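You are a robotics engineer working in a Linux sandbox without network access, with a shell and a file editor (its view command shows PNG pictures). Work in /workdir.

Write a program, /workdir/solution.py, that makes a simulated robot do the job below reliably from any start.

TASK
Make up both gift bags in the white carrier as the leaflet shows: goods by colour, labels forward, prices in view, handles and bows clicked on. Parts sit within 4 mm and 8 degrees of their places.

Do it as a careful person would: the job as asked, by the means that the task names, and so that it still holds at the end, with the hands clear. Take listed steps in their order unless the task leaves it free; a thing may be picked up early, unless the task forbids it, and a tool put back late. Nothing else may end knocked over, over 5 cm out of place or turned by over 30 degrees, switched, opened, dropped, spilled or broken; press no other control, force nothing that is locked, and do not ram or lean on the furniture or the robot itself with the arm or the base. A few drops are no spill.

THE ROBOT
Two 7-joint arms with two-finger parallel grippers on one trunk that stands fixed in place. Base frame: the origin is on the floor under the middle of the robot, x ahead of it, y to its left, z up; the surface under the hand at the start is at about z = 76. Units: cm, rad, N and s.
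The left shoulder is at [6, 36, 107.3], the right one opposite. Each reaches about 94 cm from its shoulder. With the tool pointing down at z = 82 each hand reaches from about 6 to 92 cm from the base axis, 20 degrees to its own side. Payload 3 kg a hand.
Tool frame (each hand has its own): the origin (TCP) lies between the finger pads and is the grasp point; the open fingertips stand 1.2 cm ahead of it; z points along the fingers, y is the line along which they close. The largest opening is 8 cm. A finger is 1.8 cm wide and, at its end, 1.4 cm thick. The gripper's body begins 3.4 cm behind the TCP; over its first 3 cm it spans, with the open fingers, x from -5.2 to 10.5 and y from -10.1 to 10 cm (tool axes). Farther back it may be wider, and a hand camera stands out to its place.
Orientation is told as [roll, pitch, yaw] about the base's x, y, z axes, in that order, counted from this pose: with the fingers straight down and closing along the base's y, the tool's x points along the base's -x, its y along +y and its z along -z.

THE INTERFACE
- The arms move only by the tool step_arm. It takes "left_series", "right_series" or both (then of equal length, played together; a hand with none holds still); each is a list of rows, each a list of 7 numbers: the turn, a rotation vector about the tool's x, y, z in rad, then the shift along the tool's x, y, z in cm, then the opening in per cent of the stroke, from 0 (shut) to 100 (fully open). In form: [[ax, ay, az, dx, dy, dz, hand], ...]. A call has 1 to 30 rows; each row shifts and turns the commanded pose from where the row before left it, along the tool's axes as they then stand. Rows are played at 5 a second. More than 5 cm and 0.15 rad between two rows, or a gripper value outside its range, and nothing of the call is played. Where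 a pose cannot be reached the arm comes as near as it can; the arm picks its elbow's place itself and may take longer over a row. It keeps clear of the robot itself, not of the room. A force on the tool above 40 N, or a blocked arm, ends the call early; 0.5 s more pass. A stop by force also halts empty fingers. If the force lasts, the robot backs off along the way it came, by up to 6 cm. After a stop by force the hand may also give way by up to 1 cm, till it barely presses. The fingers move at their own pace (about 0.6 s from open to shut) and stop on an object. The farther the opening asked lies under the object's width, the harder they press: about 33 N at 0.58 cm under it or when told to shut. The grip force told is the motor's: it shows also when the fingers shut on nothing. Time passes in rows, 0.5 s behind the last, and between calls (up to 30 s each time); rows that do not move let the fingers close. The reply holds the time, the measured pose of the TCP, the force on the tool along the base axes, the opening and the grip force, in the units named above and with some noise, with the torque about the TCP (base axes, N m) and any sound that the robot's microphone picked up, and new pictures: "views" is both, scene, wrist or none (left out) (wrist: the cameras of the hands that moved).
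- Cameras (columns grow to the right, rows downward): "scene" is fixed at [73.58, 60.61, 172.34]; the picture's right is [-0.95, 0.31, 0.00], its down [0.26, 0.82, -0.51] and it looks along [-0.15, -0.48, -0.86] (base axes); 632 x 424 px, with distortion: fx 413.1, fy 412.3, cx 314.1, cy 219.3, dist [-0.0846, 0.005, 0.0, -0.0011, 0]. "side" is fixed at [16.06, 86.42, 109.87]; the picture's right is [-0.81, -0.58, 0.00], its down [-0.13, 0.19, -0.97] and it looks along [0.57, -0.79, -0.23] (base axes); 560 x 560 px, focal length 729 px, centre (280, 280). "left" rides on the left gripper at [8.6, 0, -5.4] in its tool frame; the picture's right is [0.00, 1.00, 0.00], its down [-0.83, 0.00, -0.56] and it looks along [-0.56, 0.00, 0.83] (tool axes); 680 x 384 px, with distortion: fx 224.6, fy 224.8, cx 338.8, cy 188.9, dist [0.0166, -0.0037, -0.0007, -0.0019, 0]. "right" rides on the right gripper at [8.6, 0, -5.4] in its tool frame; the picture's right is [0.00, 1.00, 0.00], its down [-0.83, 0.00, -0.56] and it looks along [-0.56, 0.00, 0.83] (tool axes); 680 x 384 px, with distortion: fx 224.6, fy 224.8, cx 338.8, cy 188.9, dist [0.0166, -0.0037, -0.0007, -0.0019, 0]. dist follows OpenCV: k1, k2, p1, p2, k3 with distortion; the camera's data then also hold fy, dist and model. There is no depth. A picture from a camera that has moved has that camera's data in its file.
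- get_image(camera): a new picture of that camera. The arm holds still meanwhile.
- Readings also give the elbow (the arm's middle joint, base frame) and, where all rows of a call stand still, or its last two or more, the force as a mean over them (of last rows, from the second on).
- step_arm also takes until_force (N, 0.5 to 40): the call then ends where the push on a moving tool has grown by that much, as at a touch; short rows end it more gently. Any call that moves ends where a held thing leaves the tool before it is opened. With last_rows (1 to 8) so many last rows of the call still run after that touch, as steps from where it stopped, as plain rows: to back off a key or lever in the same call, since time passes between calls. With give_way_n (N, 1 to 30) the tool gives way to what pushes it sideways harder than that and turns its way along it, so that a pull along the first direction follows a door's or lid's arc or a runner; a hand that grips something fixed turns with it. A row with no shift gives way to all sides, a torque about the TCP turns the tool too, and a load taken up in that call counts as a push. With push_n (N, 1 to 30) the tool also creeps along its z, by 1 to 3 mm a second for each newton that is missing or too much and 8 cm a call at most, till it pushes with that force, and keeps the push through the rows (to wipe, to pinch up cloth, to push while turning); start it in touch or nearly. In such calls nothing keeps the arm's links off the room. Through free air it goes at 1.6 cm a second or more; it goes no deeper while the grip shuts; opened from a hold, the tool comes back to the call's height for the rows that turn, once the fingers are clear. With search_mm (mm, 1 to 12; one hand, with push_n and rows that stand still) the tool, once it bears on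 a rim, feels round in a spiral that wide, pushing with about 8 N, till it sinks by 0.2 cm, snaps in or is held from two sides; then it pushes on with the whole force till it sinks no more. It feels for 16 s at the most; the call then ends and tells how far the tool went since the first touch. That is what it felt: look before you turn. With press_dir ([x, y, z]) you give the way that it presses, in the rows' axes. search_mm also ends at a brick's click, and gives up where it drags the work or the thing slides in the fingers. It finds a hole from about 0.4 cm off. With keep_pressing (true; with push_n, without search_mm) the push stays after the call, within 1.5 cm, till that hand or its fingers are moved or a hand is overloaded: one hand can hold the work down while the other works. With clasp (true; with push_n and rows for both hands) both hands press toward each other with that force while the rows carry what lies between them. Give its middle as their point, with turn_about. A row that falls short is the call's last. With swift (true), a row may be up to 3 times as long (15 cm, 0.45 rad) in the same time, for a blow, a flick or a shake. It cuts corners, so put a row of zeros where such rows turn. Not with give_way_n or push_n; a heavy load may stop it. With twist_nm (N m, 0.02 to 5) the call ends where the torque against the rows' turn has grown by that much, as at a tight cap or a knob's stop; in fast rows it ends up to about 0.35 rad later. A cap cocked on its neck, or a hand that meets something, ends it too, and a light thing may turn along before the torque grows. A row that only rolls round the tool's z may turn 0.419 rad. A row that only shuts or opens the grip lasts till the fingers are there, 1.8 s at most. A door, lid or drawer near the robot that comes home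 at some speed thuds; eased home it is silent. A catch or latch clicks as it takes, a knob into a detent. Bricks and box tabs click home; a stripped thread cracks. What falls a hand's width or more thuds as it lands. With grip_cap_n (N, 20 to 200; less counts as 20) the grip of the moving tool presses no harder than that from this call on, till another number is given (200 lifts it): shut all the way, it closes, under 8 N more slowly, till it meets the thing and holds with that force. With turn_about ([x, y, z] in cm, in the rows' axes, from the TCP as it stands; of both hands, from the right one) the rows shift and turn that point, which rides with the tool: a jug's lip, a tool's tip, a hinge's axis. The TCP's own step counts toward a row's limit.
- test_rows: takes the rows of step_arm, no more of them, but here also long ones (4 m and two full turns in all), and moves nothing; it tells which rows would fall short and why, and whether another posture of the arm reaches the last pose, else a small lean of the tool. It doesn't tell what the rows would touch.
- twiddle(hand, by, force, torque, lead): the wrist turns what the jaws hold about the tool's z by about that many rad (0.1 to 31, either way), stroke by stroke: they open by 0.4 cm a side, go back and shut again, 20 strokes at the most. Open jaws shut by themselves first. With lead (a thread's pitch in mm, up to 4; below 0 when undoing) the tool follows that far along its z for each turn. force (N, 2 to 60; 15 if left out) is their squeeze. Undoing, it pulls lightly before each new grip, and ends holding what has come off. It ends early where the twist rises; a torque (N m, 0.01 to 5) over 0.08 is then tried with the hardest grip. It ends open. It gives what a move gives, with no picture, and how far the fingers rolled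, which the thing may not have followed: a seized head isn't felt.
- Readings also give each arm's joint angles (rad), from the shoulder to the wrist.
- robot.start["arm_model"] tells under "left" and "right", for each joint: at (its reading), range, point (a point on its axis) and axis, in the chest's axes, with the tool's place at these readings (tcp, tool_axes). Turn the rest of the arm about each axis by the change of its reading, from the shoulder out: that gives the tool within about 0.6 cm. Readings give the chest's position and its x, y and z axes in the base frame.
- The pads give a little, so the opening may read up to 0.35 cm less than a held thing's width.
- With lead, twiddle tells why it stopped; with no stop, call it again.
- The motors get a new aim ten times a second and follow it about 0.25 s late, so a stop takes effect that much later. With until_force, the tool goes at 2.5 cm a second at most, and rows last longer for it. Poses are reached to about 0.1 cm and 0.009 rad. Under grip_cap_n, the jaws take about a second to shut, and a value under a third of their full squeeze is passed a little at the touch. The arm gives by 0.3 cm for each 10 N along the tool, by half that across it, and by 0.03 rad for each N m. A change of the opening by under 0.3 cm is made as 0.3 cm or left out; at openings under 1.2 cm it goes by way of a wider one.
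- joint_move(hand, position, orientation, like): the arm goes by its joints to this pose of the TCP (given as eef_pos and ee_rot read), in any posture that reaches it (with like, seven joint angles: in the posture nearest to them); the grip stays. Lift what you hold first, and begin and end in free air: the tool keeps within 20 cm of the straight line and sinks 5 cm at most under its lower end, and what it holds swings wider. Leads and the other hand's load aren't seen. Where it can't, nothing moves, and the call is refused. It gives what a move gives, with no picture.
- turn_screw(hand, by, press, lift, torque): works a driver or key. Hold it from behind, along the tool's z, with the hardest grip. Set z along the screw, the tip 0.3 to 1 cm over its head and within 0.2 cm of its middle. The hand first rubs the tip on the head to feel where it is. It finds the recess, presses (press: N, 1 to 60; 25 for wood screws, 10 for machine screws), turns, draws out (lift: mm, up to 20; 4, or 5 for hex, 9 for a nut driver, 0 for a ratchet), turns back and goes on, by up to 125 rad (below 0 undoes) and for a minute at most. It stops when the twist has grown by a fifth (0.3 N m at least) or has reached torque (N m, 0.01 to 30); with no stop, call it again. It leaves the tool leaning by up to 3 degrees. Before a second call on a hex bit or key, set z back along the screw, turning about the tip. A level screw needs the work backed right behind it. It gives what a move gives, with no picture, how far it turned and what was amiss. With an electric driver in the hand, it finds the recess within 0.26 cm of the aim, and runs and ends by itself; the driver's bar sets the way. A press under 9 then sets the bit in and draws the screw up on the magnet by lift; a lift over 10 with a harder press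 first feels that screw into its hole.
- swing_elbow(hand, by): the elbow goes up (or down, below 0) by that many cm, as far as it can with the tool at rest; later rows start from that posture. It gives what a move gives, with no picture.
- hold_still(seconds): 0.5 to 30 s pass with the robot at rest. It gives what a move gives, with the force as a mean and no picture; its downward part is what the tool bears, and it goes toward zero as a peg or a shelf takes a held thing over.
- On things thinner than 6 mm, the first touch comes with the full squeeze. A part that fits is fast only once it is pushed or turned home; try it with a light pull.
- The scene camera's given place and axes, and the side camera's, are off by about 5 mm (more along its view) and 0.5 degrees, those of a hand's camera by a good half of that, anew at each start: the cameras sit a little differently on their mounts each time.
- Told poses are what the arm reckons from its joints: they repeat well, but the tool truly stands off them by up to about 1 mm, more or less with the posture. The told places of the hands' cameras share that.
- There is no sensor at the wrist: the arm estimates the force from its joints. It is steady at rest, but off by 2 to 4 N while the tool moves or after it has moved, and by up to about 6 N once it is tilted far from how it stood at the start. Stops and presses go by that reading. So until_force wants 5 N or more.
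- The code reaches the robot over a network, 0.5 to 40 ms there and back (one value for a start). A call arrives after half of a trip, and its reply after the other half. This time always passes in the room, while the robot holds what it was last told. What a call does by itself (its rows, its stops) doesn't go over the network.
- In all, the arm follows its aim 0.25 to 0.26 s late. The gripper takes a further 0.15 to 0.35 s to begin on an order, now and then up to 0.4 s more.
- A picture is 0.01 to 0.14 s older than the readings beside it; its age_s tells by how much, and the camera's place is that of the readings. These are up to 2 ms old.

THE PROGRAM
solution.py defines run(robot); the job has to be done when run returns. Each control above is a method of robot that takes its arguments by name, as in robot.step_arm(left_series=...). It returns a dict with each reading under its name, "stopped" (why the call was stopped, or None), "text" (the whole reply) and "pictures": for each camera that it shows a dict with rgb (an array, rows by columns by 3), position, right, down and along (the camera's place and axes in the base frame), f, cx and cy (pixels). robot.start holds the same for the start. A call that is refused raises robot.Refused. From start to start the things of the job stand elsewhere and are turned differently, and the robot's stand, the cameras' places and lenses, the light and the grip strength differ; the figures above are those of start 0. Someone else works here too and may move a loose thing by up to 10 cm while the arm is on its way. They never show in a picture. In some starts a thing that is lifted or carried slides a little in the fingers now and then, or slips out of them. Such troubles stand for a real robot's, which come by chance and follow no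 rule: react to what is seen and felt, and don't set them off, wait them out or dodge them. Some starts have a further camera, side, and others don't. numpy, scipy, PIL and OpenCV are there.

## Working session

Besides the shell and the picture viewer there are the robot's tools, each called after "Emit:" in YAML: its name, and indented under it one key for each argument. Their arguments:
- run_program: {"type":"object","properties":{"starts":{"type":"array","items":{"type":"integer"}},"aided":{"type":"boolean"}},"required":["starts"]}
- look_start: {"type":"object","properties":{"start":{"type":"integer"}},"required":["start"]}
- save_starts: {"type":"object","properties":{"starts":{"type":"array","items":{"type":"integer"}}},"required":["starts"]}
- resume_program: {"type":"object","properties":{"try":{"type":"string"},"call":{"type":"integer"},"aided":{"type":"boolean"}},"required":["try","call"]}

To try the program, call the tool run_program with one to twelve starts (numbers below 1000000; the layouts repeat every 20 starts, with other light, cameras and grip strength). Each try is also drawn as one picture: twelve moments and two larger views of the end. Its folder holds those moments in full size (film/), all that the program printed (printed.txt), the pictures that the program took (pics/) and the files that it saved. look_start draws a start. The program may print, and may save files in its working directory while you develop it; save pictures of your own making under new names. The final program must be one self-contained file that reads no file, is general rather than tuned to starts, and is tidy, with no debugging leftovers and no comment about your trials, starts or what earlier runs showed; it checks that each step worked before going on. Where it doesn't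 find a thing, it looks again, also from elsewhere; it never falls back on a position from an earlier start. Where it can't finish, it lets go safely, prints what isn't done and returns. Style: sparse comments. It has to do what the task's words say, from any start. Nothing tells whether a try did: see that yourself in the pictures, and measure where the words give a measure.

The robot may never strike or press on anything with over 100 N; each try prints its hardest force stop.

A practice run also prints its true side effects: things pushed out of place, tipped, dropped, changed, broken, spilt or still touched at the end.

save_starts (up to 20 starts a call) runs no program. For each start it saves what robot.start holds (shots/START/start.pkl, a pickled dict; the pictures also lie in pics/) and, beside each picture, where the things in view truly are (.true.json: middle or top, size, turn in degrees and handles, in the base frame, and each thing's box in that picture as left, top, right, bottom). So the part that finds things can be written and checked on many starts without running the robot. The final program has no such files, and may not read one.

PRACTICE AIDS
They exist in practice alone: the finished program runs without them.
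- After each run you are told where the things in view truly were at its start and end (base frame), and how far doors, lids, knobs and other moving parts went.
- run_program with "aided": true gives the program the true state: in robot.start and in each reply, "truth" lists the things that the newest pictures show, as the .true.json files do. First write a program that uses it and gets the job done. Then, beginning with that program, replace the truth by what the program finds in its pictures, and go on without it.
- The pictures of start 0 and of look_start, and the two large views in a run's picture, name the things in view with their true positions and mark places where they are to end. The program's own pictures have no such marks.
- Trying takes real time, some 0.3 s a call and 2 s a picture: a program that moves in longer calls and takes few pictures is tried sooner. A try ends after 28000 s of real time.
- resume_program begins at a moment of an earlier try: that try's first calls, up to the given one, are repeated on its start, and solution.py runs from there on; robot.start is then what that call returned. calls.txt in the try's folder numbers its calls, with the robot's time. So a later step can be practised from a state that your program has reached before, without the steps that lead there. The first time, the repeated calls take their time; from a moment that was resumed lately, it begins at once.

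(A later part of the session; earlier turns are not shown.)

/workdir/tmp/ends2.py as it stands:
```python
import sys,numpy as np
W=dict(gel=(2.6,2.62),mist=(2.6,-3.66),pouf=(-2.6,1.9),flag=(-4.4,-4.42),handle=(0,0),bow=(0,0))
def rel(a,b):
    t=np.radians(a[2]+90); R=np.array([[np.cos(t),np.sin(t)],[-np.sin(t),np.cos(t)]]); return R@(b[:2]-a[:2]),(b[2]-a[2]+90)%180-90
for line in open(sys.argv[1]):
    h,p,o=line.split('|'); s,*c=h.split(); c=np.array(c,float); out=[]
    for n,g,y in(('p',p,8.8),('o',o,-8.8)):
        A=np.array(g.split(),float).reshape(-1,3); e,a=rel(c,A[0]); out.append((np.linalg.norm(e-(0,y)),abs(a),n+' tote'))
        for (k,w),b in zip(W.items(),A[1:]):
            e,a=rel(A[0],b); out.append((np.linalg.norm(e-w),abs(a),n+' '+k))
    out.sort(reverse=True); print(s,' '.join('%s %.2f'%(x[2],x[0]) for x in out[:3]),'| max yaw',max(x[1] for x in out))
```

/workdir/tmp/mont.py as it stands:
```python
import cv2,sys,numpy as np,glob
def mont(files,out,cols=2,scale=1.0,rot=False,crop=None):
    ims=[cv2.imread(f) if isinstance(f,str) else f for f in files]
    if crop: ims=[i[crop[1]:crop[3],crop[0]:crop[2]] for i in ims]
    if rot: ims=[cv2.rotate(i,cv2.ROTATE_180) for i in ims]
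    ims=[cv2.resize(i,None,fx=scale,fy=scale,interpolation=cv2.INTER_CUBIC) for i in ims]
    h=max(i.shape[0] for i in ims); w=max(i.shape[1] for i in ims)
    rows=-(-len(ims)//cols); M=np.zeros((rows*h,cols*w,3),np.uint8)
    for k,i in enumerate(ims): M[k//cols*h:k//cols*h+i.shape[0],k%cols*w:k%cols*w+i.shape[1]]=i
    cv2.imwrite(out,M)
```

Emit:
run_program:
  starts: [200,201,202,203,204,205,206,207,208,209,210,211]

```text
start 200: the program ran to its end; ended at 1236 s after 595 calls; force stops 0; side effects: none; picture: runs/035_start200/film.png
truly, at the start (base frame, cm): white bag carrier middle [72.5, -0.7, 77.2], turned -87.0 degrees; purple gift tote middle [77.4, 37.7, 81.5], turned -90.0 degrees; violet shower gel middle [61.8, -42.9, 85.3], turned -90.0 degrees; violet body mist middle [86.1, -17.2, 85.7], turned 94.0 degrees; purple rose pouf middle [61.1, 22.7, 81.4], turned -90.0 degrees; price flag middle [75.7, 22.0, 81.5], turned -90.0 degrees; orange gift tote middle [62.9, 43.7, 81.5], turned -76.0 degrees; citrus shower gel middle [74.1, -43.1, 85.3], turned -137.0 degrees; citrus body mist middle [59.8, -33.9, 86.5], turned -38.0 degrees; orange rose pouf middle [68.7, 22.7, 81.4], turned -90.0 degrees; price flag middle [81.2, 22.0, 81.5], turned -90.0 degrees; purple tote handle middle [79.8, -33.5, 85.0], turned -90.0 degrees; purple clip bow middle [56.9, -16.1, 77.3], turned -105.0 degrees; orange tote handle middle [85.3, -33.5, 85.0], turned -90.0 degrees; orange clip bow middle [70.0, -25.3, 80.9], turned -90.0 degrees; bottle board middle [72.8, -33.5, 78.4], turned -90.0 degrees
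truly, at the end (base frame, cm): white bag carrier middle [72.5, -0.7, 77.2], turned -87.0 degrees; purple gift tote middle [71.9, 8.1, 81.7], turned -87.0 degrees; violet shower gel middle [74.5, 11.0, 85.9], turned -86.0 degrees; violet body mist middle [74.7, 4.4, 87.1], turned -91.0 degrees; purple rose pouf middle [69.3, 9.9, 86.1], turned -87.0 degrees; price flag middle [68.5, -14.0, 86.2], turned -88.0 degrees; orange gift tote middle [72.9, -9.4, 81.7], turned -88.0 degrees; citrus shower gel middle [75.4, -6.8, 85.9], turned -90.0 degrees; citrus body mist middle [75.6, -12.9, 87.1], turned -86.0 degrees; orange rose pouf middle [70.2, -7.5, 86.1], turned -88.0 degrees; price flag middle [67.5, 3.4, 86.2], turned -87.0 degrees; purple tote handle middle [71.9, 8.1, 91.8], turned -87.0 degrees; purple clip bow middle [71.9, 8.1, 102.2], turned -88.0 degrees; orange tote handle middle [72.9, -9.4, 91.8], turned -87.0 degrees; orange clip bow middle [72.9, -9.4, 102.2], turned -90.0 degrees; empty gift bag back handle middle [71.5, -69.8, 100.7], turned -88.0 degrees
the purple bow did not go in
the purple bow did not go in
Both bags are made up.

start 201: the program ran to its end; ended at 1289 s after 583 calls; force stops 0; side effects: none; picture: runs/035_start201/film.png
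truly, at the start (base frame, cm): white bag carrier middle [74.0, -1.0, 77.2], turned -90.0 degrees; purple gift tote middle [77.4, 37.7, 81.5], turned -90.0 degrees; violet shower gel middle [61.8, -42.9, 85.3], turned -90.0 degrees; violet body mist middle [83.8, -21.6, 86.5], turned -97.0 degrees; purple rose pouf middle [61.1, 22.7, 81.4], turned -90.0 degrees; price flag middle [75.7, 22.0, 81.5], turned -90.0 degrees; orange gift tote middle [63.6, 37.7, 81.5], turned -90.0 degrees; citrus shower gel middle [70.0, -42.9, 85.3], turned -90.0 degrees; citrus body mist middle [59.3, -33.7, 86.5], turned 50.0 degrees; orange rose pouf middle [68.7, 22.7, 81.4], turned -90.0 degrees; price flag middle [81.2, 22.0, 81.5], turned -90.0 degrees; purple tote handle middle [79.8, -33.5, 85.0], turned -90.0 degrees; purple clip bow middle [57.3, -21.5, 77.9], turned 78.0 degrees; orange tote handle middle [85.3, -33.5, 85.0], turned -90.0 degrees; orange clip bow middle [67.3, -24.2, 78.8], turned -97.0 degrees; bag board middle [70.5, 31.5, 77.5], turned -90.0 degrees
truly, at the end (base frame, cm): white bag carrier middle [74.0, -1.0, 77.2], turned -90.0 degrees; purple gift tote middle [74.1, 7.8, 81.7], turned -90.0 degrees; violet shower gel middle [76.8, 10.6, 85.9], turned -89.0 degrees; violet body mist middle [76.6, 4.2, 87.1], turned -88.0 degrees; purple rose pouf middle [71.4, 9.7, 86.1], turned -90.0 degrees; price flag middle [69.4, -14.1, 86.2], turned -90.0 degrees; orange gift tote middle [74.1, -9.7, 81.7], turned -90.0 degrees; citrus shower gel middle [76.8, -6.9, 85.9], turned -89.0 degrees; citrus body mist middle [76.7, -13.4, 87.1], turned -93.0 degrees; orange rose pouf middle [71.4, -7.7, 86.1], turned -90.0 degrees; price flag middle [69.6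, 3.4, 86.2], turned -92.0 degrees; purple tote handle middle [74.1, 7.8, 91.8], turned -89.0 degrees; purple clip bow middle [74.1, 7.9, 102.2], turned -89.0 degrees; orange tote handle middle [74.1, -9.7, 91.8], turned -90.0 degrees; orange clip bow middle [74.1, -9.7, 102.2], turned -88.0 degrees; water glass middle [60.0, -63.3, 81.3], turned -90.0 degrees
stopped in row 10 (left hand): the held thing left the tool; the commanded pose is now the measured one
the purple tote slipped out of the hand
Both bags are made up.

start 202: the program ran to its end; ended at 1329 s after 625 calls; force stops 0; side effects: none; picture: runs/035_start202/film.png
truly, at the start (base frame, cm): white bag carrier middle [79.0, 4.0, 77.2], turned -90.0 degrees; purple gift tote middle [80.7, 44.6, 81.5], turned -87.0 degrees; violet shower gel middle [68.2, -35.2, 85.3], turned -2.0 degrees; violet body mist middle [75.0, -29.4, 86.5], turned -90.0 degrees; purple rose pouf middle [65.3, 20.6, 80.6], turned -160.0 degrees; price flag middle [79.9, 28.9, 81.5], turned -87.0 degrees; orange gift tote middle [66.9, 43.8, 81.5], turned -87.0 degrees; citrus shower gel middle [75.0, -37.9, 85.3], turned -90.0 degrees; citrus body mist middle [80.5, -22.1, 86.5], turned -8.0 degrees; orange rose pouf middle [72.9, 29.2, 81.4], turned -87.0 degrees; price flag middle [85.4, 29.2, 81.5], turned -87.0 degrees; purple tote handle middle [84.8, -28.5, 85.0], turned -90.0 degrees; purple clip bow middle [63.4, -16.6, 78.1], turned 36.0 degrees; orange tote handle middle [90.3, -28.5, 85.0], turned -90.0 degrees; orange clip bow middle [72.5, -17.7, 78.8], turned -128.0 degrees; water glass middle [65.0, -58.3, 81.3], turned -90.0 degrees
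truly, at the end (base frame, cm): white bag carrier middle [79.0, 4.0, 77.2], turned -90.0 degrees; purple gift tote middle [79.0, 12.7, 81.7], turned -90.0 degrees; violet shower gel middle [81.6, 15.3, 85.9], turned -90.0 degrees; violet body mist middle [81.5, 9.0, 87.1], turned -90.0 degrees; purple rose pouf middle [76.4, 14.6, 86.1], turned -88.0 degrees; price flag middle [74.7, -9.1, 86.2], turned -90.0 degrees; orange gift tote middle [78.9, -4.7, 81.7], turned -90.0 degrees; citrus shower gel middle [81.5, -1.9, 85.9], turned -88.0 degrees; citrus body mist middle [81.5, -8.3, 87.1], turned -89.0 degrees; orange rose pouf middle [76.2, -2.8, 86.1], turned -90.0 degrees; price flag middle [74.4, 8.4, 86.2], turned -90.0 degrees; purple tote handle middle [79.0, 12.7, 91.8], turned -90.0 degrees; purple clip bow middle [79.0, 12.7, 102.2], turned -90.0 degrees; orange tote handle middle [78.9, -4.7, 91.8], turned -90.0 degrees; orange clip bow middle [78.9, -4.7, 102.2], turned -90.0 degrees; water glass middle [65.0, -58.3, 81.3], turned -90.0 degrees
the orange bow could not be taken
the orange bow did not go in
Both bags are made up.

start 203: the program ran to its end; ended at 1343 s after 640 calls; force stops 0; side effects: none; picture: runs/035_start203/film.png
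truly, at the start (base frame, cm): white bag carrier middle [78.1, 4.1, 77.2], turned -93.0 degrees; purple gift tote middle [82.4, 42.7, 81.5], turned -90.0 degrees; violet shower gel middle [69.1, -36.7, 85.3], turned 2.0 degrees; violet body mist middle [80.1, -28.8, 86.5], turned 5.0 degrees; purple rose pouf middle [63.6, 21.0, 80.6], turned 152.0 degrees; price flag middle [80.7, 27.0, 81.5], turned -90.0 degrees; orange gift tote middle [68.6, 42.7, 81.5], turned -90.0 degrees; citrus shower gel middle [76.2, -38.0, 85.3], turned -87.0 degrees; citrus body mist middle [67.7, -29.9, 86.5], turned -87.0 degrees; orange rose pouf middle [73.7, 27.7, 81.4], turned -90.0 degrees; price flag middle [86.2, 27.0, 81.5], turned -90.0 degrees; purple tote handle middle [85.6, -28.2, 85.0], turned -87.0 degrees; purple clip bow middle [63.7, -21.6, 78.3], turned -107.0 degrees; orange tote handle middle [91.1, -27.9, 85.0], turned -87.0 degrees; orange clip bow middle [74.0, -20.8, 80.3], turned 86.0 degrees; empty gift bag back handle middle [76.5, -64.8, 100.7], turned -88.0 degrees
truly, at the end (base frame, cm): white bag carrier middle [78.1, 4.1, 77.2], turned -93.0 degrees; purple gift tote middle [78.7, 12.8, 81.7], turned -93.0 degrees; violet shower gel middle [81.5, 15.1, 85.9], turned -93.0 degrees; violet body mist middle [81.0, 8.8, 87.1], turned -94.0 degrees; purple rose pouf middle [76.3, 14.7, 86.1], turned -93.0 degrees; price flag middle [72.8, -8.9, 86.2], turned -92.0 degrees; orange gift tote middle [77.6, -4.6, 81.7], turned -92.0 degrees; citrus shower gel middle [80.2, -2.2, 85.9], turned -95.0 degrees; citrus body mist middle [79.9, -8.4, 87.1], turned -93.0 degrees; orange rose pouf middle [75.0, -2.7, 86.1], turned -92.0 degrees; price flag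 middle [73.8, 8.6, 86.2], turned -93.0 degrees; purple tote handle middle [78.7, 12.8, 91.8], turned -93.0 degrees; purple clip bow middle [78.7, 12.8, 102.2], turned -95.0 degrees; orange tote handle middle [77.6, -4.6, 91.8], turned -92.0 degrees; orange clip bow middle [77.6, -4.6, 102.2], turned -91.0 degrees; water glass middle [65.0, -58.3, 81.3], turned -90.0 degrees
Both bags are made up.

start 204: the program ran to its end; ended at 1192 s after 537 calls; force stops 0; side effects: none; picture: runs/035_start204/film.png
truly, at the start (base frame, cm): white bag carrier middle [71.5, -1.1, 77.2], turned -88.0 degrees; purple gift tote middle [77.4, 37.7, 81.5], turned -90.0 degrees; violet shower gel middle [63.8, -42.2, 85.3], turned -90.0 degrees; violet body mist middle [69.4, -32.6, 86.5], turned -162.0 degrees; purple rose pouf middle [61.1, 22.7, 81.4], turned -90.0 degrees; price flag middle [75.7, 22.0, 81.5], turned -90.0 degrees; orange gift tote middle [63.6, 37.7, 81.5], turned -90.0 degrees; citrus shower gel middle [72.0, -42.2, 85.3], turned -90.0 degrees; citrus body mist middle [60.8, -33.3, 86.5], turned -52.0 degrees; orange rose pouf middle [68.7, 22.7, 81.4], turned -90.0 degrees; price flag middle [81.2, 22.0, 81.5], turned -90.0 degrees; purple tote handle middle [81.7, -32.7, 85.0], turned -90.0 degrees; purple clip bow middle [60.7, -25.4, 78.6], turned -74.0 degrees; orange tote handle middle [87.2, -32.7, 85.0], turned -90.0 degrees; orange clip bow middle [74.4, -24.9, 78.8], turned 99.0 degrees; bottle board middle [74.7, -32.8, 78.4], turned -90.0 degrees
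truly, at the end (base frame, cm): white bag carrier middle [71.5, -1.1, 77.2], turned -88.0 degrees; purple gift tote middle [71.3, 7.6, 81.7], turned -88.0 degrees; violet shower gel middle [73.9, 10.2, 85.9], turned -88.0 degrees; violet body mist middle [74.1, 3.9, 87.1], turned -90.0 degrees; purple rose pouf middle [68.7, 9.5, 86.1], turned -88.0 degrees; price flag middle [67.3, -14.5, 86.2], turned -88.0 degrees; orange gift tote middle [71.8, -10.0, 81.7], turned -88.0 degrees; citrus shower gel middle [74.3, -7.4, 85.9], turned -93.0 degrees; citrus body mist middle [74.4, -13.5, 87.1], turned -88.0 degrees; orange rose pouf middle [69.0, -8.2, 86.1], turned -86.0 degrees; price flag middle [67.2, 3.0, 86.2], turned -88.0 degrees; purple tote handle middle [71.3, 7.6, 91.8], turned -88.0 degrees; purple clip bow middle [71.3, 7.6, 102.2], turned -86.0 degrees; orange tote handle middle [71.8, -10.0, 91.8], turned -88.0 degrees; orange clip bow middle [71.8, -10.0, 102.2], turned -89.0 degrees; water glass middle [60.0, -63.3, 81.3], turned -90.0 degrees
Both bags are made up.

start 205: the program ran to its end; ended at 1354 s after 603 calls; force stops 0; side effects: none; picture: runs/035_start205/film.png
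truly, at the start (base frame, cm): white bag carrier middle [69.0, -6.0, 77.2], turned -90.0 degrees; purple gift tote middle [71.3, 36.2, 81.5], turned -89.0 degrees; violet shower gel middle [57.8, -47.6, 85.3], turned -91.0 degrees; violet body mist middle [67.6, -36.7, 86.5], turned 89.0 degrees; purple rose pouf middle [55.3, 20.9, 81.4], turned -89.0 degrees; price flag middle [69.9, 20.5, 81.5], turned -89.0 degrees; orange gift tote middle [57.5, 35.9, 81.5], turned -89.0 degrees; citrus shower gel middle [66.0, -47.8, 85.3], turned -91.0 degrees; citrus body mist middle [55.7, -38.6, 86.5], turned -87.0 degrees; orange rose pouf middle [62.9, 21.1, 81.4], turned -89.0 degrees; price flag middle [75.4, 20.6, 81.5], turned -89.0 degrees; purple tote handle middle [76.0, -38.5, 85.0], turned -91.0 degrees; purple clip bow middle [53.8, -26.6, 78.0], turned -117.0 degrees; orange tote handle middle [81.5, -38.6, 85.0], turned -91.0 degrees; orange clip bow middle [67.5, -24.1, 79.2], turned 173.0 degrees; gift bag leaflet middle [84.2, 15.0, 90.8], turned -90.0 degrees
truly, at the end (base frame, cm): white bag carrier middle [69.0, -6.0, 77.2], turned -90.0 degrees; purple gift tote middle [68.9, 2.9, 81.7], turned -90.0 degrees; violet shower gel middle [71.4, 5.5, 85.9], turned -91.0 degrees; violet body mist middle [71.5, -0.9, 87.1], turned -91.0 degrees; purple rose pouf middle [66.3, 4.8, 86.1], turned -90.0 degrees; price flag middle [64.4, -19.1, 86.2], turned -90.0 degrees; orange gift tote middle [69.1, -14.7, 81.7], turned -90.0 degrees; citrus shower gel middle [71.7, -12.0, 85.9], turned -95.0 degrees; citrus body mist middle [71.7, -18.3, 87.1], turned -87.0 degrees; orange rose pouf middle [66.6, -12.7, 86.1], turned -89.0 degrees; price flag middle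 [64.3, -1.5, 86.2], turned -90.0 degrees; purple tote handle middle [68.9, 2.9, 91.8], turned -90.0 degrees; purple clip bow middle [68.9, 2.9, 102.2], turned -90.0 degrees; orange tote handle middle [69.1, -14.7, 91.8], turned -90.0 degrees; orange clip bow middle [69.1, -14.7, 102.2], turned -88.0 degrees; 25 dollar hang tag middle [53.8, 53.7, 76.0], turned 177.0 degrees
the purple mist is not where it was
the purple mist is not where it was
the purple mist is not where it was
Both bags are made up.

start 206: the program ran to its end; ended at 1165 s after 511 calls; force stops 0; side effects: none; picture: runs/035_start206/film.png
truly, at the start (base frame, cm): white bag carrier middle [74.0, 9.0, 77.2], turned -90.0 degrees; purple gift tote middle [77.4, 47.7, 81.5], turned -90.0 degrees; violet shower gel middle [59.7, -32.2, 85.3], turned -8.0 degrees; violet body mist middle [70.2, -24.2, 86.5], turned -86.0 degrees; purple rose pouf middle [61.1, 32.7, 81.4], turned -90.0 degrees; price flag middle [75.7, 32.0, 81.5], turned -90.0 degrees; orange gift tote middle [63.6, 47.7, 81.5], turned -90.0 degrees; citrus shower gel middle [74.2, -31.0, 85.3], turned 18.0 degrees; citrus body mist middle [60.2, -24.1, 86.5], turned 110.0 degrees; orange rose pouf middle [68.7, 32.7, 81.4], turned -90.0 degrees; price flag middle [81.2, 32.0, 81.5], turned -90.0 degrees; purple tote handle middle [79.9, -22.6, 85.0], turned -86.0 degrees; purple clip bow middle [60.7, -8.2, 77.6], turned -102.0 degrees; orange tote handle middle [85.4, -22.2, 85.0], turned -86.0 degrees; orange clip bow middle [69.5, -15.2, 80.9], turned -86.0 degrees; water glass middle [60.0, -53.3, 81.3], turned -90.0 degrees
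truly, at the end (base frame, cm): white bag carrier middle [74.0, 9.0, 77.2], turned -90.0 degrees; purple gift tote middle [74.0, 17.9, 81.7], turned -90.0 degrees; violet shower gel middle [76.6, 20.7, 85.9], turned -88.0 degrees; violet body mist middle [76.6, 14.2, 87.1], turned -89.0 degrees; purple rose pouf middle [71.4, 19.8, 86.1], turned -91.0 degrees; price flag middle [69.5, -4.1, 86.2], turned -90.0 degrees; orange gift tote middle [74.1, 0.3, 81.7], turned -90.0 degrees; citrus shower gel middle [76.7, 3.0, 85.9], turned -93.0 degrees; citrus body mist middle [76.7, -3.3, 87.1], turned -87.0 degrees; orange rose pouf middle [71.6, 2.2, 86.1], turned -90.0 degrees; price flag middle [69.7, 13.5, 86.2], turned -90.0 degrees; purple tote handle middle [74.0, 17.9, 91.8], turned -90.0 degrees; purple clip bow middle [73.9, 17.9, 102.2], turned -88.0 degrees; orange tote handle middle [74.1, 0.3, 91.8], turned -90.0 degrees; orange clip bow middle [74.1, 0.3, 102.2], turned -90.0 degrees; empty gift bag back handle middle [71.5, -59.8, 100.7], turned -88.0 degrees
Both bags are made up.

start 207: the program ran to its end; ended at 1122 s after 536 calls; force stops 0; side effects: none; picture: runs/035_start207/film.png
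truly, at the start (base frame, cm): white bag carrier middle [78.7, -1.1, 77.2], turned -87.0 degrees; purple gift tote middle [82.4, 37.7, 81.5], turned -90.0 degrees; violet shower gel middle [64.1, -41.2, 85.3], turned -169.0 degrees; violet body mist middle [75.0, -34.4, 86.5], turned -90.0 degrees; purple rose pouf middle [66.1, 22.7, 81.4], turned -90.0 degrees; price flag middle [80.7, 22.0, 81.5], turned -90.0 degrees; orange gift tote middle [68.0, 41.1, 81.5], turned 71.0 degrees; citrus shower gel middle [78.0, -43.3, 85.3], turned -22.0 degrees; citrus body mist middle [66.8, -34.4, 86.5], turned -90.0 degrees; orange rose pouf middle [64.7, 14.6, 80.6], turned -87.0 degrees; price flag middle [86.2, 22.0, 81.5], turned -90.0 degrees; purple tote handle middle [84.8, -33.5, 85.0], turned -90.0 degrees; purple clip bow middle [63.7, -17.8, 77.7], turned -123.0 degrees; orange tote handle middle [90.3, -33.5, 85.0], turned -90.0 degrees; orange clip bow middle [69.5, -29.2, 79.0], turned -67.0 degrees; bag board middle [75.5, 31.5, 77.5], turned -90.0 degrees
truly, at the end (base frame, cm): white bag carrier middle [78.7, -1.1, 77.2], turned -87.0 degrees; purple gift tote middle [78.2, 7.8, 81.7], turned -87.0 degrees; violet shower gel middle [80.6, 10.8, 85.9], turned -83.0 degrees; violet body mist middle [80.9, 4.4, 87.1], turned -86.0 degrees; purple rose pouf middle [75.5, 9.5, 86.1], turned -88.0 degrees; price flag middle [73.7, 3.2, 86.2], turned -87.0 degrees; orange gift tote middle [79.2, -9.7, 81.7], turned -87.0 degrees; citrus shower gel middle [81.7, -6.8, 85.9], turned -86.0 degrees; citrus body mist middle [81.9, -13.2, 87.1], turned -86.0 degrees; orange rose pouf middle [76.4, -8.0, 86.1], turned -86.0 degrees; price flag middle [74.8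, -14.4, 86.2], turned -87.0 degrees; purple tote handle middle [78.2, 7.8, 91.8], turned -87.0 degrees; purple clip bow middle [78.1, 7.8, 102.2], turned -86.0 degrees; orange tote handle middle [79.2, -9.7, 91.8], turned -87.0 degrees; orange clip bow middle [79.2, -9.7, 102.2], turned -86.0 degrees; water glass middle [65.0, -63.3, 81.3], turned -90.0 degrees
Both bags are made up.

start 208: the program ran to its end; ended at 1133 s after 523 calls; force stops 0; side effects: none; picture: runs/035_start208/film.png
truly, at the start (base frame, cm): white bag carrier middle [79.0, 4.0, 77.2], turned -90.0 degrees; purple gift tote middle [82.4, 42.7, 81.5], turned -90.0 degrees; violet shower gel middle [66.8, -37.9, 85.3], turned -90.0 degrees; violet body mist middle [77.1, -29.3, 86.5], turned 154.0 degrees; purple rose pouf middle [66.1, 27.7, 81.4], turned -90.0 degrees; price flag middle [80.7, 27.0, 81.5], turned -90.0 degrees; orange gift tote middle [68.6, 42.7, 81.5], turned -90.0 degrees; citrus shower gel middle [75.0, -37.9, 85.3], turned -90.0 degrees; citrus body mist middle [66.8, -29.4, 86.5], turned -90.0 degrees; orange rose pouf middle [73.7, 27.7, 81.4], turned -90.0 degrees; price flag middle [86.2, 27.0, 81.5], turned -90.0 degrees; purple tote handle middle [84.8, -28.5, 85.0], turned -90.0 degrees; purple clip bow middle [63.9, -16.6, 78.1], turned 44.0 degrees; orange tote handle middle [90.3, -28.5, 85.0], turned -90.0 degrees; orange clip bow middle [77.1, -17.3, 78.8], turned 120.0 degrees; bottle board middle [77.8, -28.5, 78.4], turned -90.0 degrees
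truly, at the end (base frame, cm): white bag carrier middle [79.0, 4.0, 77.2], turned -90.0 degrees; purple gift tote middle [79.0, 12.7, 81.7], turned -90.0 degrees; violet shower gel middle [81.6, 15.4, 85.9], turned -89.0 degrees; violet body mist middle [81.5, 9.1, 87.1], turned -89.0 degrees; purple rose pouf middle [76.3, 14.5, 86.1], turned -90.0 degrees; price flag middle [74.6, -9.1, 86.2], turned -90.0 degrees; orange gift tote middle [78.9, -4.7, 81.7], turned -90.0 degrees; citrus shower gel middle [81.4, -1.9, 85.9], turned -88.0 degrees; citrus body mist middle [81.4, -8.3, 87.1], turned -90.0 degrees; orange rose pouf middle [76.2, -2.9, 86.1], turned -90.0 degrees; price flag middle [74.5, 8.3, 86.2], turned -92.0 degrees; purple tote handle middle [79.0, 12.7, 91.8], turned -90.0 degrees; purple clip bow middle [79.0, 12.7, 102.2], turned -90.0 degrees; orange tote handle middle [78.9, -4.7, 91.8], turned -90.0 degrees; orange clip bow middle [78.9, -4.7, 102.2], turned -88.0 degrees; water glass middle [65.0, -58.3, 81.3], turned -90.0 degrees
Both bags are made up.

start 209: the program ran to its end; ended at 1058 s after 501 calls; force stops 0; side effects: none; picture: runs/035_start209/film.png
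truly, at the start (base frame, cm): white bag carrier middle [74.0, -1.0, 77.2], turned -90.0 degrees; purple gift tote middle [76.9, 38.7, 81.5], turned -90.0 degrees; violet shower gel middle [62.0, -41.1, 85.3], turned -123.0 degrees; violet body mist middle [70.0, -34.4, 86.5], turned -90.0 degrees; purple rose pouf middle [60.6, 23.7, 81.4], turned -90.0 degrees; price flag middle [75.2, 23.0, 81.5], turned -90.0 degrees; orange gift tote middle [63.4, 37.6, 81.5], turned -99.0 degrees; citrus shower gel middle [70.0, -42.9, 85.3], turned -90.0 degrees; citrus body mist middle [62.5, -17.1, 85.7], turned 13.0 degrees; orange rose pouf middle [68.2, 23.7, 81.4], turned -90.0 degrees; price flag middle [80.7, 23.0, 81.5], turned -90.0 degrees; purple tote handle middle [79.8, -33.5, 85.0], turned -90.0 degrees; purple clip bow middle [56.6, -25.7, 77.8], turned 123.0 degrees; orange tote handle middle [85.3, -33.5, 85.0], turned -90.0 degrees; orange clip bow middle [70.0, -25.3, 80.9], turned -90.0 degrees; gift bag leaflet middle [89.2, 20.0, 90.8], turned -90.0 degrees
truly, at the end (base frame, cm): white bag carrier middle [74.0, -1.0, 77.2], turned -90.0 degrees; purple gift tote middle [74.1, 7.7, 81.7], turned -89.0 degrees; violet shower gel middle [76.7, 10.3, 85.9], turned -87.0 degrees; violet body mist middle [76.6, 4.1, 87.1], turned -89.0 degrees; purple rose pouf middle [71.5, 9.6, 86.1], turned -90.0 degrees; price flag middle [69.3, -14.1, 86.2], turned -91.0 degrees; orange gift tote middle [74.0, -9.8, 81.7], turned -91.0 degrees; citrus shower gel middle [76.7, -7.2, 85.9], turned -91.0 degrees; citrus body mist middle [76.4, -13.6, 87.1], turned -91.0 degrees; orange rose pouf middle [71.4, -7.8, 86.1], turned -90.0 degrees; price flag middle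 [69.5, 3.2, 86.2], turned -89.0 degrees; purple tote handle middle [74.1, 7.7, 91.8], turned -90.0 degrees; purple clip bow middle [74.0, 7.7, 102.2], turned -90.0 degrees; orange tote handle middle [74.0, -9.8, 91.8], turned -90.0 degrees; orange clip bow middle [73.9, -9.8, 102.2], turned -92.0 degrees; water glass middle [60.0, -63.3, 81.3], turned -90.0 degrees
Both bags are made up.

start 210: the program ran to its end; ended at 1387 s after 661 calls; force stops 0; side effects: none; picture: runs/035_start210/film.png
truly, at the start (base frame, cm): white bag carrier middle [77.9, -0.5, 77.2], turned -86.0 degrees; purple gift tote middle [80.6, 39.5, 81.5], turned -86.0 degrees; violet shower gel middle [68.2, -42.5, 85.3], turned -88.0 degrees; violet body mist middle [81.3, -25.9, 86.5], turned -96.0 degrees; purple rose pouf middle [65.4, 23.5, 81.4], turned -86.0 degrees; price flag middle [80.0, 23.7, 81.5], turned -86.0 degrees; orange gift tote middle [66.9, 38.6, 81.5], turned -86.0 degrees; citrus shower gel middle [81.0, -41.0, 85.3], turned 8.0 degrees; citrus body mist middle [67.9, -34.0, 86.5], turned -88.0 degrees; orange rose pouf middle [73.0, 24.0, 81.4], turned -86.0 degrees; price flag middle [85.5, 24.1, 81.5], turned -86.0 degrees; purple tote handle middle [85.9, -32.5, 85.0], turned -88.0 degrees; purple clip bow middle [67.5, -24.9, 80.9], turned -88.0 degrees; orange tote handle middle [91.3, -32.3, 85.0], turned -88.0 degrees; orange clip bow middle [72.6, -24.0, 78.8], turned -91.0 degrees; empty gift bag back handle middle [76.5, -69.8, 100.7], turned -88.0 degrees
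truly, at the end (base frame, cm): white bag carrier middle [77.9, -0.5, 77.2], turned -86.0 degrees; purple gift tote middle [77.3, 8.2, 81.7], turned -86.0 degrees; violet shower gel middle [79.8, 11.0, 85.9], turned -87.0 degrees; violet body mist middle [80.2, 4.7, 87.1], turned -87.0 degrees; purple rose pouf middle [74.6, 10.0, 86.1], turned -87.0 degrees; price flag middle [74.6, -14.0, 86.2], turned -85.0 degrees; orange gift tote middle [78.4, -9.2, 81.7], turned -85.0 degrees; citrus shower gel middle [80.8, -6.4, 85.9], turned -87.0 degrees; citrus body mist middle [81.2, -12.6, 87.1], turned -84.0 degrees; orange rose pouf middle [75.7, -7.6, 86.1], turned -85.0 degrees; price flag middle [73.1, 3.5, 86.2], turned -86.0 degrees; purple tote handle middle [77.3, 8.2, 91.8], turned -86.0 degrees; purple clip bow middle [77.3, 8.2, 102.2], turned -84.0 degrees; orange tote handle middle [78.4, -9.2, 91.8], turned -85.0 degrees; orange clip bow middle [78.4, -9.2, 102.2], turned -83.0 degrees; water glass middle [65.0, -63.3, 81.3], turned -90.0 degrees
stopped in row 4 (right hand): the held thing left the tool; the commanded pose is now the measured one
the orange bow is not where it was
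Both bags are made up.

start 211: the program ran to its end; ended at 2131 s after 955 calls; force stops 3, the hardest at 51 N; side effects: none; picture: runs/035_start211/film.png
truly, at the start (base frame, cm): white bag carrier middle [71.4, 4.2, 77.2], turned -92.0 degrees; purple gift tote middle [77.4, 42.7, 81.5], turned -90.0 degrees; violet shower gel middle [61.8, -37.9, 85.3], turned -90.0 degrees; violet body mist middle [90.4, -3.5, 78.3], turned 178.0 degrees; purple rose pouf middle [61.1, 27.7, 81.4], turned -90.0 degrees; price flag middle [75.7, 27.0, 81.5], turned -90.0 degrees; orange gift tote middle [63.6, 42.7, 81.5], turned -90.0 degrees; citrus shower gel middle [70.0, -37.9, 85.3], turned -90.0 degrees; citrus body mist middle [61.8, -29.4, 86.5], turned -90.0 degrees; orange rose pouf middle [68.7, 27.7, 81.4], turned -90.0 degrees; price flag middle [81.2, 27.0, 81.5], turned -90.0 degrees; purple tote handle middle [79.8, -28.5, 85.0], turned -90.0 degrees; purple clip bow middle [56.9, -12.2, 77.5], turned 99.0 degrees; orange tote handle middle [85.3, -28.5, 85.0], turned -90.0 degrees; orange clip bow middle [59.2, -21.7, 78.7], turned -80.0 degrees; bottle board middle [72.8, -28.5, 78.4], turned -90.0 degrees
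truly, at the end (base frame, cm): white bag carrier middle [71.3, 4.2, 77.2], turned -92.0 degrees; purple gift tote middle [59.4, 15.9, 82.0], turned 121.0 degrees; violet shower gel middle [61.8, -37.9, 85.3], turned -90.0 degrees; violet body mist middle [58.0, 3.6, 85.7], turned 122.0 degrees; purple rose pouf middle [69.8, 30.6, 80.7], turned -84.0 degrees; price flag middle [66.6, -8.7, 86.2], turned -92.0 degrees; orange gift tote middle [71.0, -4.5, 81.7], turned -92.0 degrees; citrus shower gel middle [73.6, -2.0, 85.9], turned -95.0 degrees; citrus body mist middle [73.4, -8.3, 87.1], turned -92.0 degrees; orange rose pouf middle [68.5, -2.6, 86.1], turned -93.0 degrees; price flag middle [87.4, 35.4, 81.6], turned -75.0 degrees; purple tote handle middle [79.8, -28.5, 85.0], turned -90.0 degrees; purple clip bow middle [56.9, -12.2, 77.5], turned 99.0 degrees; orange tote handle middle [71.0, -4.5, 91.8], turned -92.0 degrees; orange clip bow middle [71.0, -4.5, 102.2], turned -93.0 degrees; water glass middle [60.0, -58.3, 81.3], turned -90.0 degrees
stopped in row 2 (left hand): the force on the tool passed its limit at 51 N (the readings are from after the stop); the commanded pose is now the measured one
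stopped in row 2 (left hand): the force on the tool passed its limit at 50 N (the readings are from after the stop); the commanded pose is now the measured one
stopped in row 2 (left hand): the force on the tool passed its limit at 51 N (the readings are from after the stop); the commanded pose is now the measured one
the purple tote did not go in
the purple tote did not go in
the purple tote could not be taken
the purple tote could not be taken
the purple tote is not in its seat
the purple tote was not found
the purple tote was not found
the flag is not where it was
the flag was not found
the orange pouf is not where it was
the orange pouf could not be taken
the orange pouf could not be taken
the orange pouf could not be taken
the orange pouf could not be taken
the flag is not where it was
the flag could not be taken
the flag could not be taken
the flag could not be taken
Not done: purple tote onto carrier, flag onto purple tote, purple pouf onto purple tote, purple gel onto purple tote, purple mist onto purple tote, purple handle onto purple tote, purple bow onto purple handle
```

```bash
cd /workdir && cat > tmp/endtxt/035.txt <<'EOF'
200 72.5 -0.7 -87 | 71.9 8.1 -87  74.5 11.0 -86  74.7 4.4 -91  69.3 9.9 -87  67.5 3.4 -87  71.9 8.1 -87  71.9 8.1 -88 | 72.9 -9.4 -88  75.4 -6.8 -90  75.6 -12.9 -86  70.2 -7.5 -88  68.5 -14.0 -88  72.9 -9.4 -87  72.9 -9.4 -90
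201 74.0 -1.0 -90 | 74.1 7.8 -90  76.8 10.6 -89  76.6 4.2 -88  71.4 9.7 -90  69.6 3.4 -92  74.1 7.8 -89  74.1 7.9 -89 | 74.1 -9.7 -90  76.8 -6.9 -89  76.7 -13.4 -93  71.4 -7.7 -90  69.4 -14.1 -90  74.1 -9.7 -90  74.1 -9.7 -88
202 79.0 4.0 -90 | 79.0 12.7 -90  81.6 15.3 -90  81.5 9.0 -90  76.4 14.6 -88  74.4 8.4 -90  79.0 12.7 -90  79.0 12.7 -90 | 78.9 -4.7 -90  81.5 -1.9 -88  81.5 -8.3 -89  76.2 -2.8 -90  74.7 -9.1 -90  78.9 -4.7 -90  78.9 -4.7 -90
203 78.1 4.1 -93 | 78.7 12.8 -93  81.5 15.1 -93  81.0 8.8 -94  76.3 14.7 -93  73.8 8.6 -93  78.7 12.8 -93  78.7 12.8 -95 | 77.6 -4.6 -92  80.2 -2.2 -95  79.9 -8.4 -93  75.0 -2.7 -92  72.8 -8.9 -92  77.6 -4.6 -92  77.6 -4.6 -91
204 71.5 -1.1 -88 | 71.3 7.6 -88  73.9 10.2 -88  74.1 3.9 -90  68.7 9.5 -88  67.2 3.0 -88  71.3 7.6 -88  71.3 7.6 -86 | 71.8 -10.0 -88  74.3 -7.4 -93  74.4 -13.5 -88  69.0 -8.2 -86  67.3 -14.5 -88  71.8 -10.0 -88  71.8 -10.0 -89
205 69.0 -6.0 -90 | 68.9 2.9 -90  71.4 5.5 -91  71.5 -0.9 -91  66.3 4.8 -90  64.3 -1.5 -90  68.9 2.9 -90  68.9 2.9 -90 | 69.1 -14.7 -90  71.7 -12.0 -95  71.7 -18.3 -87  66.6 -12.7 -89  64.4 -19.1 -90  69.1 -14.7 -90  69.1 -14.7 -88
206 74.0 9.0 -90 | 74.0 17.9 -90  76.6 20.7 -88  76.6 14.2 -89  71.4 19.8 -91  69.7 13.5 -90  74.0 17.9 -90  73.9 17.9 -88 | 74.1 0.3 -90  76.7 3.0 -93  76.7 -3.3 -87  71.6 2.2 -90  69.5 -4.1 -90  74.1 0.3 -90  74.1 0.3 -90
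207 78.7 -1.1 -87 | 78.2 7.8 -87  80.6 10.8 -83  80.9 4.4 -86  75.5 9.5 -88  73.7 3.2 -87  78.2 7.8 -87  78.1 7.8 -86 | 79.2 -9.7 -87  81.7 -6.8 -86  81.9 -13.2 -86  76.4 -8.0 -86  74.8 -14.4 -87  79.2 -9.7 -87  79.2 -9.7 -86
208 79.0 4.0 -90 | 79.0 12.7 -90  81.6 15.4 -89  81.5 9.1 -89  76.3 14.5 -90  74.5 8.3 -92  79.0 12.7 -90  79.0 12.7 -90 | 78.9 -4.7 -90  81.4 -1.9 -88  81.4 -8.3 -90  76.2 -2.9 -90  74.6 -9.1 -90  78.9 -4.7 -90  78.9 -4.7 -88
209 74.0 -1.0 -90 | 74.1 7.7 -89  76.7 10.3 -87  76.6 4.1 -89  71.5 9.6 -90  69.5 3.2 -89  74.1 7.7 -90  74.0 7.7 -90 | 74.0 -9.8 -91  76.7 -7.2 -91  76.4 -13.6 -91  71.4 -7.8 -90  69.3 -14.1 -91  74.0 -9.8 -90  73.9 -9.8 -92
210 77.9 -0.5 -86 | 77.3 8.2 -86  79.8 11.0 -87  80.2 4.7 -87  74.6 10.0 -87  73.1 3.5 -86  77.3 8.2 -86  77.3 8.2 -84 | 78.4 -9.2 -85  80.8 -6.4 -87  81.2 -12.6 -84  75.7 -7.6 -85  74.6 -14.0 -85  78.4 -9.2 -85  78.4 -9.2 -83
EOF
python tmp/ends2.py tmp/endtxt/035.txt
cat runs/035_start211/printed.txt; wc -l runs/035_start211/calls.txt; head -c 1500 runs/035_start211/calls.txt
```

```text
200 p flag 0.24 p gel 0.20 p mist 0.18 | max yaw 4.0
201 o flag 0.30 p gel 0.21 o gel 0.21 | max yaw 3.0
202 p flag 0.23 o flag 0.20 o gel 0.18 | max yaw 2.0
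203 p flag 0.28 o flag 0.25 p mist 0.23 | max yaw 3.0
204 o flag 0.27 p mist 0.15 p flag 0.15 | max yaw 5.0
205 o flag 0.30 p flag 0.20 o pouf 0.14 | max yaw 5.0
206 o flag 0.20 p gel 0.18 o tote 0.14 | max yaw 3.0
207 p flag 0.34 p gel 0.25 o flag 0.24 | max yaw 4.0
208 o gel 0.21 o pouf 0.14 p pouf 0.14 | max yaw 2.0
209 p flag 0.28 o flag 0.23 o mist 0.17 | max yaw 2.0
210 o flag 0.20 o tote 0.14 p flag 0.12 | max yaw 2.0
stopped in row 2 (left hand): the force on the tool passed its limit at 51 N (the readings are from after the stop); the commanded pose is now the measured one
stopped in row 2 (left hand): the force on the tool passed its limit at 50 N (the readings are from after the stop); the commanded pose is now the measured one
stopped in row 2 (left hand): the force on the tool passed its limit at 51 N (the readings are from after the stop); the commanded pose is now the measured one
the purple tote did not go in
the purple tote did not go in
the purple tote could not be taken
the purple tote could not be taken
the purple tote is not in its seat
the purple tote was not found
the purple tote was not found
the flag is not where it was
the flag was not found
the orange pouf is not where it was
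the orange pouf could not be taken
the orange pouf could not be taken
the orange pouf could not be taken
the orange pouf could not be taken
the flag is not where it was
the flag could not be taken
the flag could not be taken
the flag could not be taken
Not done: purple tote onto carrier, flag onto purple tote, purple pouf onto purple tote, purple gel onto purple tote, purple mist onto purple tote, purple handle onto purple tote, purple bow onto purple handle
955 runs/035_start211/calls.txt
1 0.9 s step_arm
2 2.1 s step_arm
3 4.5 s step_arm
4 6.8 s step_arm
5 6.9 s get_image
6 9.4 s step_arm
7 9.4 s get_image
8 14.0 s step_arm
9 14.0 s get_image
10 18.2 s step_arm
11 18.2 s get_image
12 21.8 s step_arm
13 21.8 s get_image
14 24.8 s step_arm
15 24.8 s get_image
16 27.6 s step_arm
17 27.6 s get_image
18 30.2 s step_arm
19 30.2 s get_image
20 32.5 s step_arm
21 34.9 s step_arm
22 34.9 s get_image
23 37.3 s step_arm
24 37.3 s get_image
25 41.1 s step_arm
26 41.1 s get_image
27 46.3 s step_arm
28 46.3 s get_image
29 49.7 s step_arm
30 49.7 s get_image
31 52.7 s step_arm
32 52.7 s get_image
33 55.5 s step_arm
34 55.5 s get_image
35 58.1 s step_arm
36 58.1 s get_image
37 60.3 s step_arm
38 94.8 s step_arm
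39 94.8 s get_image
40 100.3 s step_arm
41 100.4 s get_image
42 105.5 s step_arm
43 105.5 s get_image
44 110.5 s step_arm
45 110.5 s get_image
46 116.2 s step_arm
47 116.3 s get_image
48 123.4 s step_arm
49 123.4 s get_image
50 124.8 s step_arm
51 126.9 s step_arm
52 128.6 s step_arm
53 130.5 s step_arm
54 131.8 s step_arm
55 139.8 s step_arm
56 141.0 s step_arm
57 142.3 s step_arm
58 144.7 s step_arm
59 146.1 s step_arm
60 147.8 s step_arm
61 151.6 s step_arm
62 155.2 s step_arm
63 155.3 s get_image
64 160.9 s step_arm
65 161.0 s get_image
66 166.8 s step_arm
67 166.9 s get_image
68 172.4 s step_arm
69 172.4 s get_image
70 176.7 s step_arm
71 176.7 s get_image
72 188.4 s step_arm
73 188.5 s get_image
74 189.6 s step_arm
75 191.6 s step_arm
76 193.3 s step_arm
77 195.
```

View /workdir/runs/035_start211/film.png

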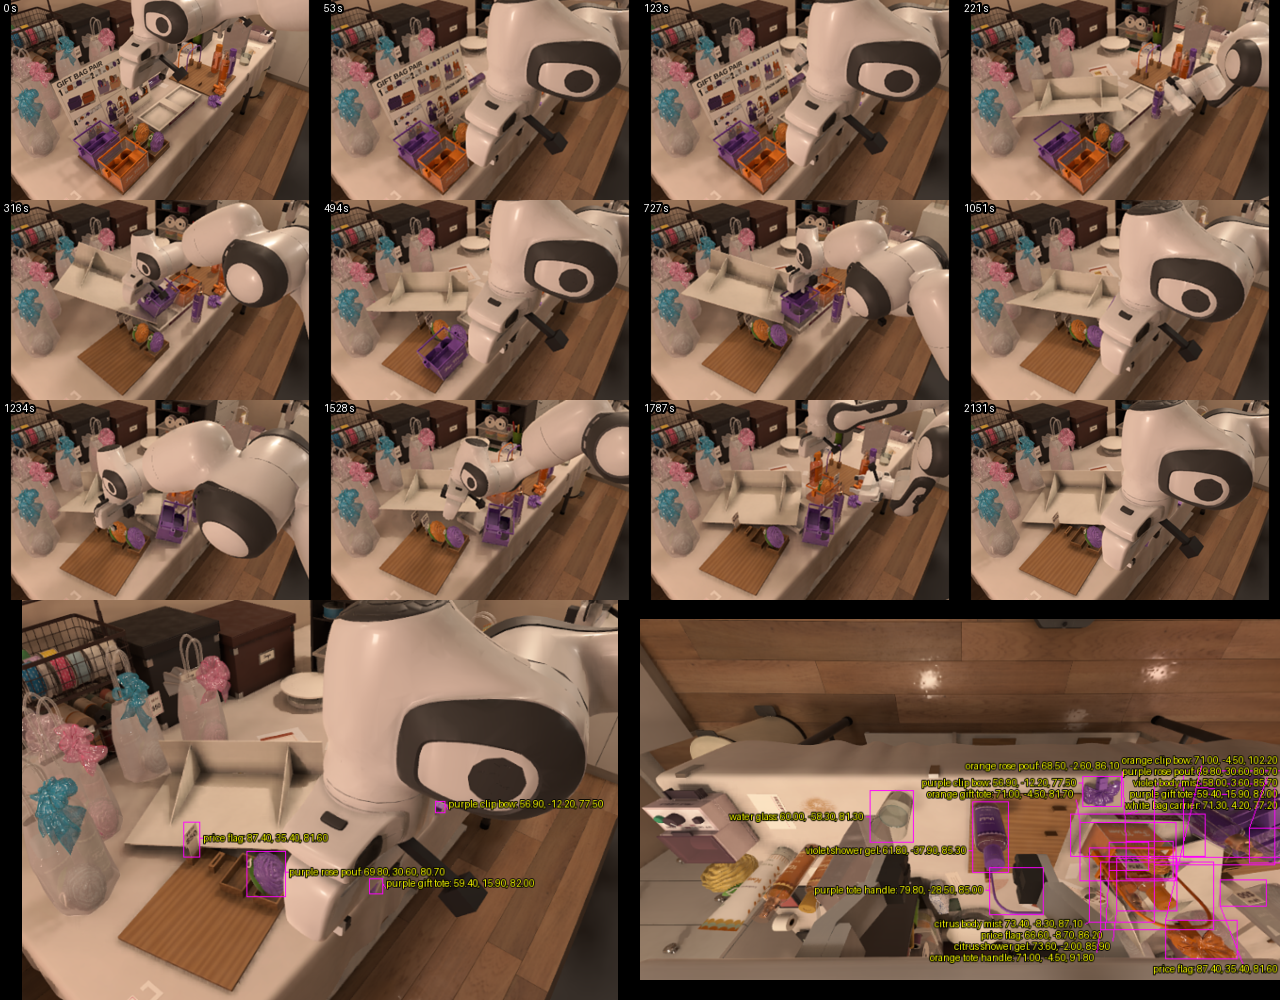

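```bash
cd /workdir && cat tmp/hands.py; cat tmp/pics.py; python tmp/hands.py runs/035_start211 36 100 | cut -c1-200; ls runs/035_start211; ls runs/035_start211/film
```

```text
import os,json,sys,numpy as np
d='/workdir/runs/'+sys.argv[1]+'/'; calls=[l.split() for l in open(d+'calls.txt')]
gi=[(int(c[0]),c[1]) for c in calls if c[3]=='get_image']
fs=sorted((f for f in os.listdir(d+'pics') if f.endswith('png') and not f.startswith('000')),key=lambda f:int(f.split('_')[0]))
cam=np.eye(4); cam[:3,3]=(8.6,0,-5.4); cam[:3,:3]=np.array([[0,1,0],[-.83,0,-.56],[-.56,0,.83]]).T
for (g,t),f in zip(gi,fs):
    if int(sys.argv[2])<=g<=int(sys.argv[3]):
        j=json.load(open(d+'pics/'+f[:-3]+'json')); T=np.eye(4); T[:3,3]=j['position']; T[:3,:3]=np.array([j['right'],j['down'],j['along']]).T; T=T@np.linalg.inv(cam)
        print(g,t,f[:-4],T[:3,3].round(1),T[:3,2].round(2),T[:3,1].round(2))
import os,sys
exec(open('/workdir/tmp/mont.py').read())
# pics.py RUNDIR fromcall tocall [cols scale step]
d='/workdir/runs/'+sys.argv[1]+'/'; calls=[l.split() for l in open(d+'calls.txt')]
gi=[(int(c[0]),c[1]) for c in calls if c[3]=='get_image']
fs=sorted((f for f in os.listdir(d+'pics') if f.endswith('png') and not f.startswith('000')),key=lambda f:int(f.split('_')[0]))
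a=sys.argv[4:]+[3,0.8,1][len(sys.argv)-4:]; ims=[]
for (g,t),f in list(zip(gi,fs)):
    if int(sys.argv[2])<=g<=int(sys.argv[3]):
        im=cv2.rotate(cv2.imread(d+'pics/'+f),cv2.ROTATE_180); cv2.putText(im,f'{g} {t}s {f}',(10,40),0,0.8,(0,255,0),2); ims.append(im)
ims=ims[::int(a[2])]; print(len(ims)); mont(ims,'/workdir/tmp/m.png',int(a[0]),float(a[1]))
calls.txt
film
film.png
pics
printed.txt
solution.py
00_0s.png
01_53s.png
02_123s.png
03_221s.png
04_316s.png
05_494s.png
06_727s.png
07_1051s.png
08_1234s.png
09_1528s.png
10_1787s.png
11_2131s.pngTraceback (most recent call last):
  File "/workdir/tmp/hands.py", line 2, in <module>
    d='/workdir/runs/'+sys.argv[1]+'/'; calls=[l.split() for l in open(d+'calls.txt')]
                                                                  ~~~~^^^^^^^^^^^^^^^
FileNotFoundError: [Errno 2] No such file or directory: '/workdir/runs/runs/035_start211/calls.txt'
```

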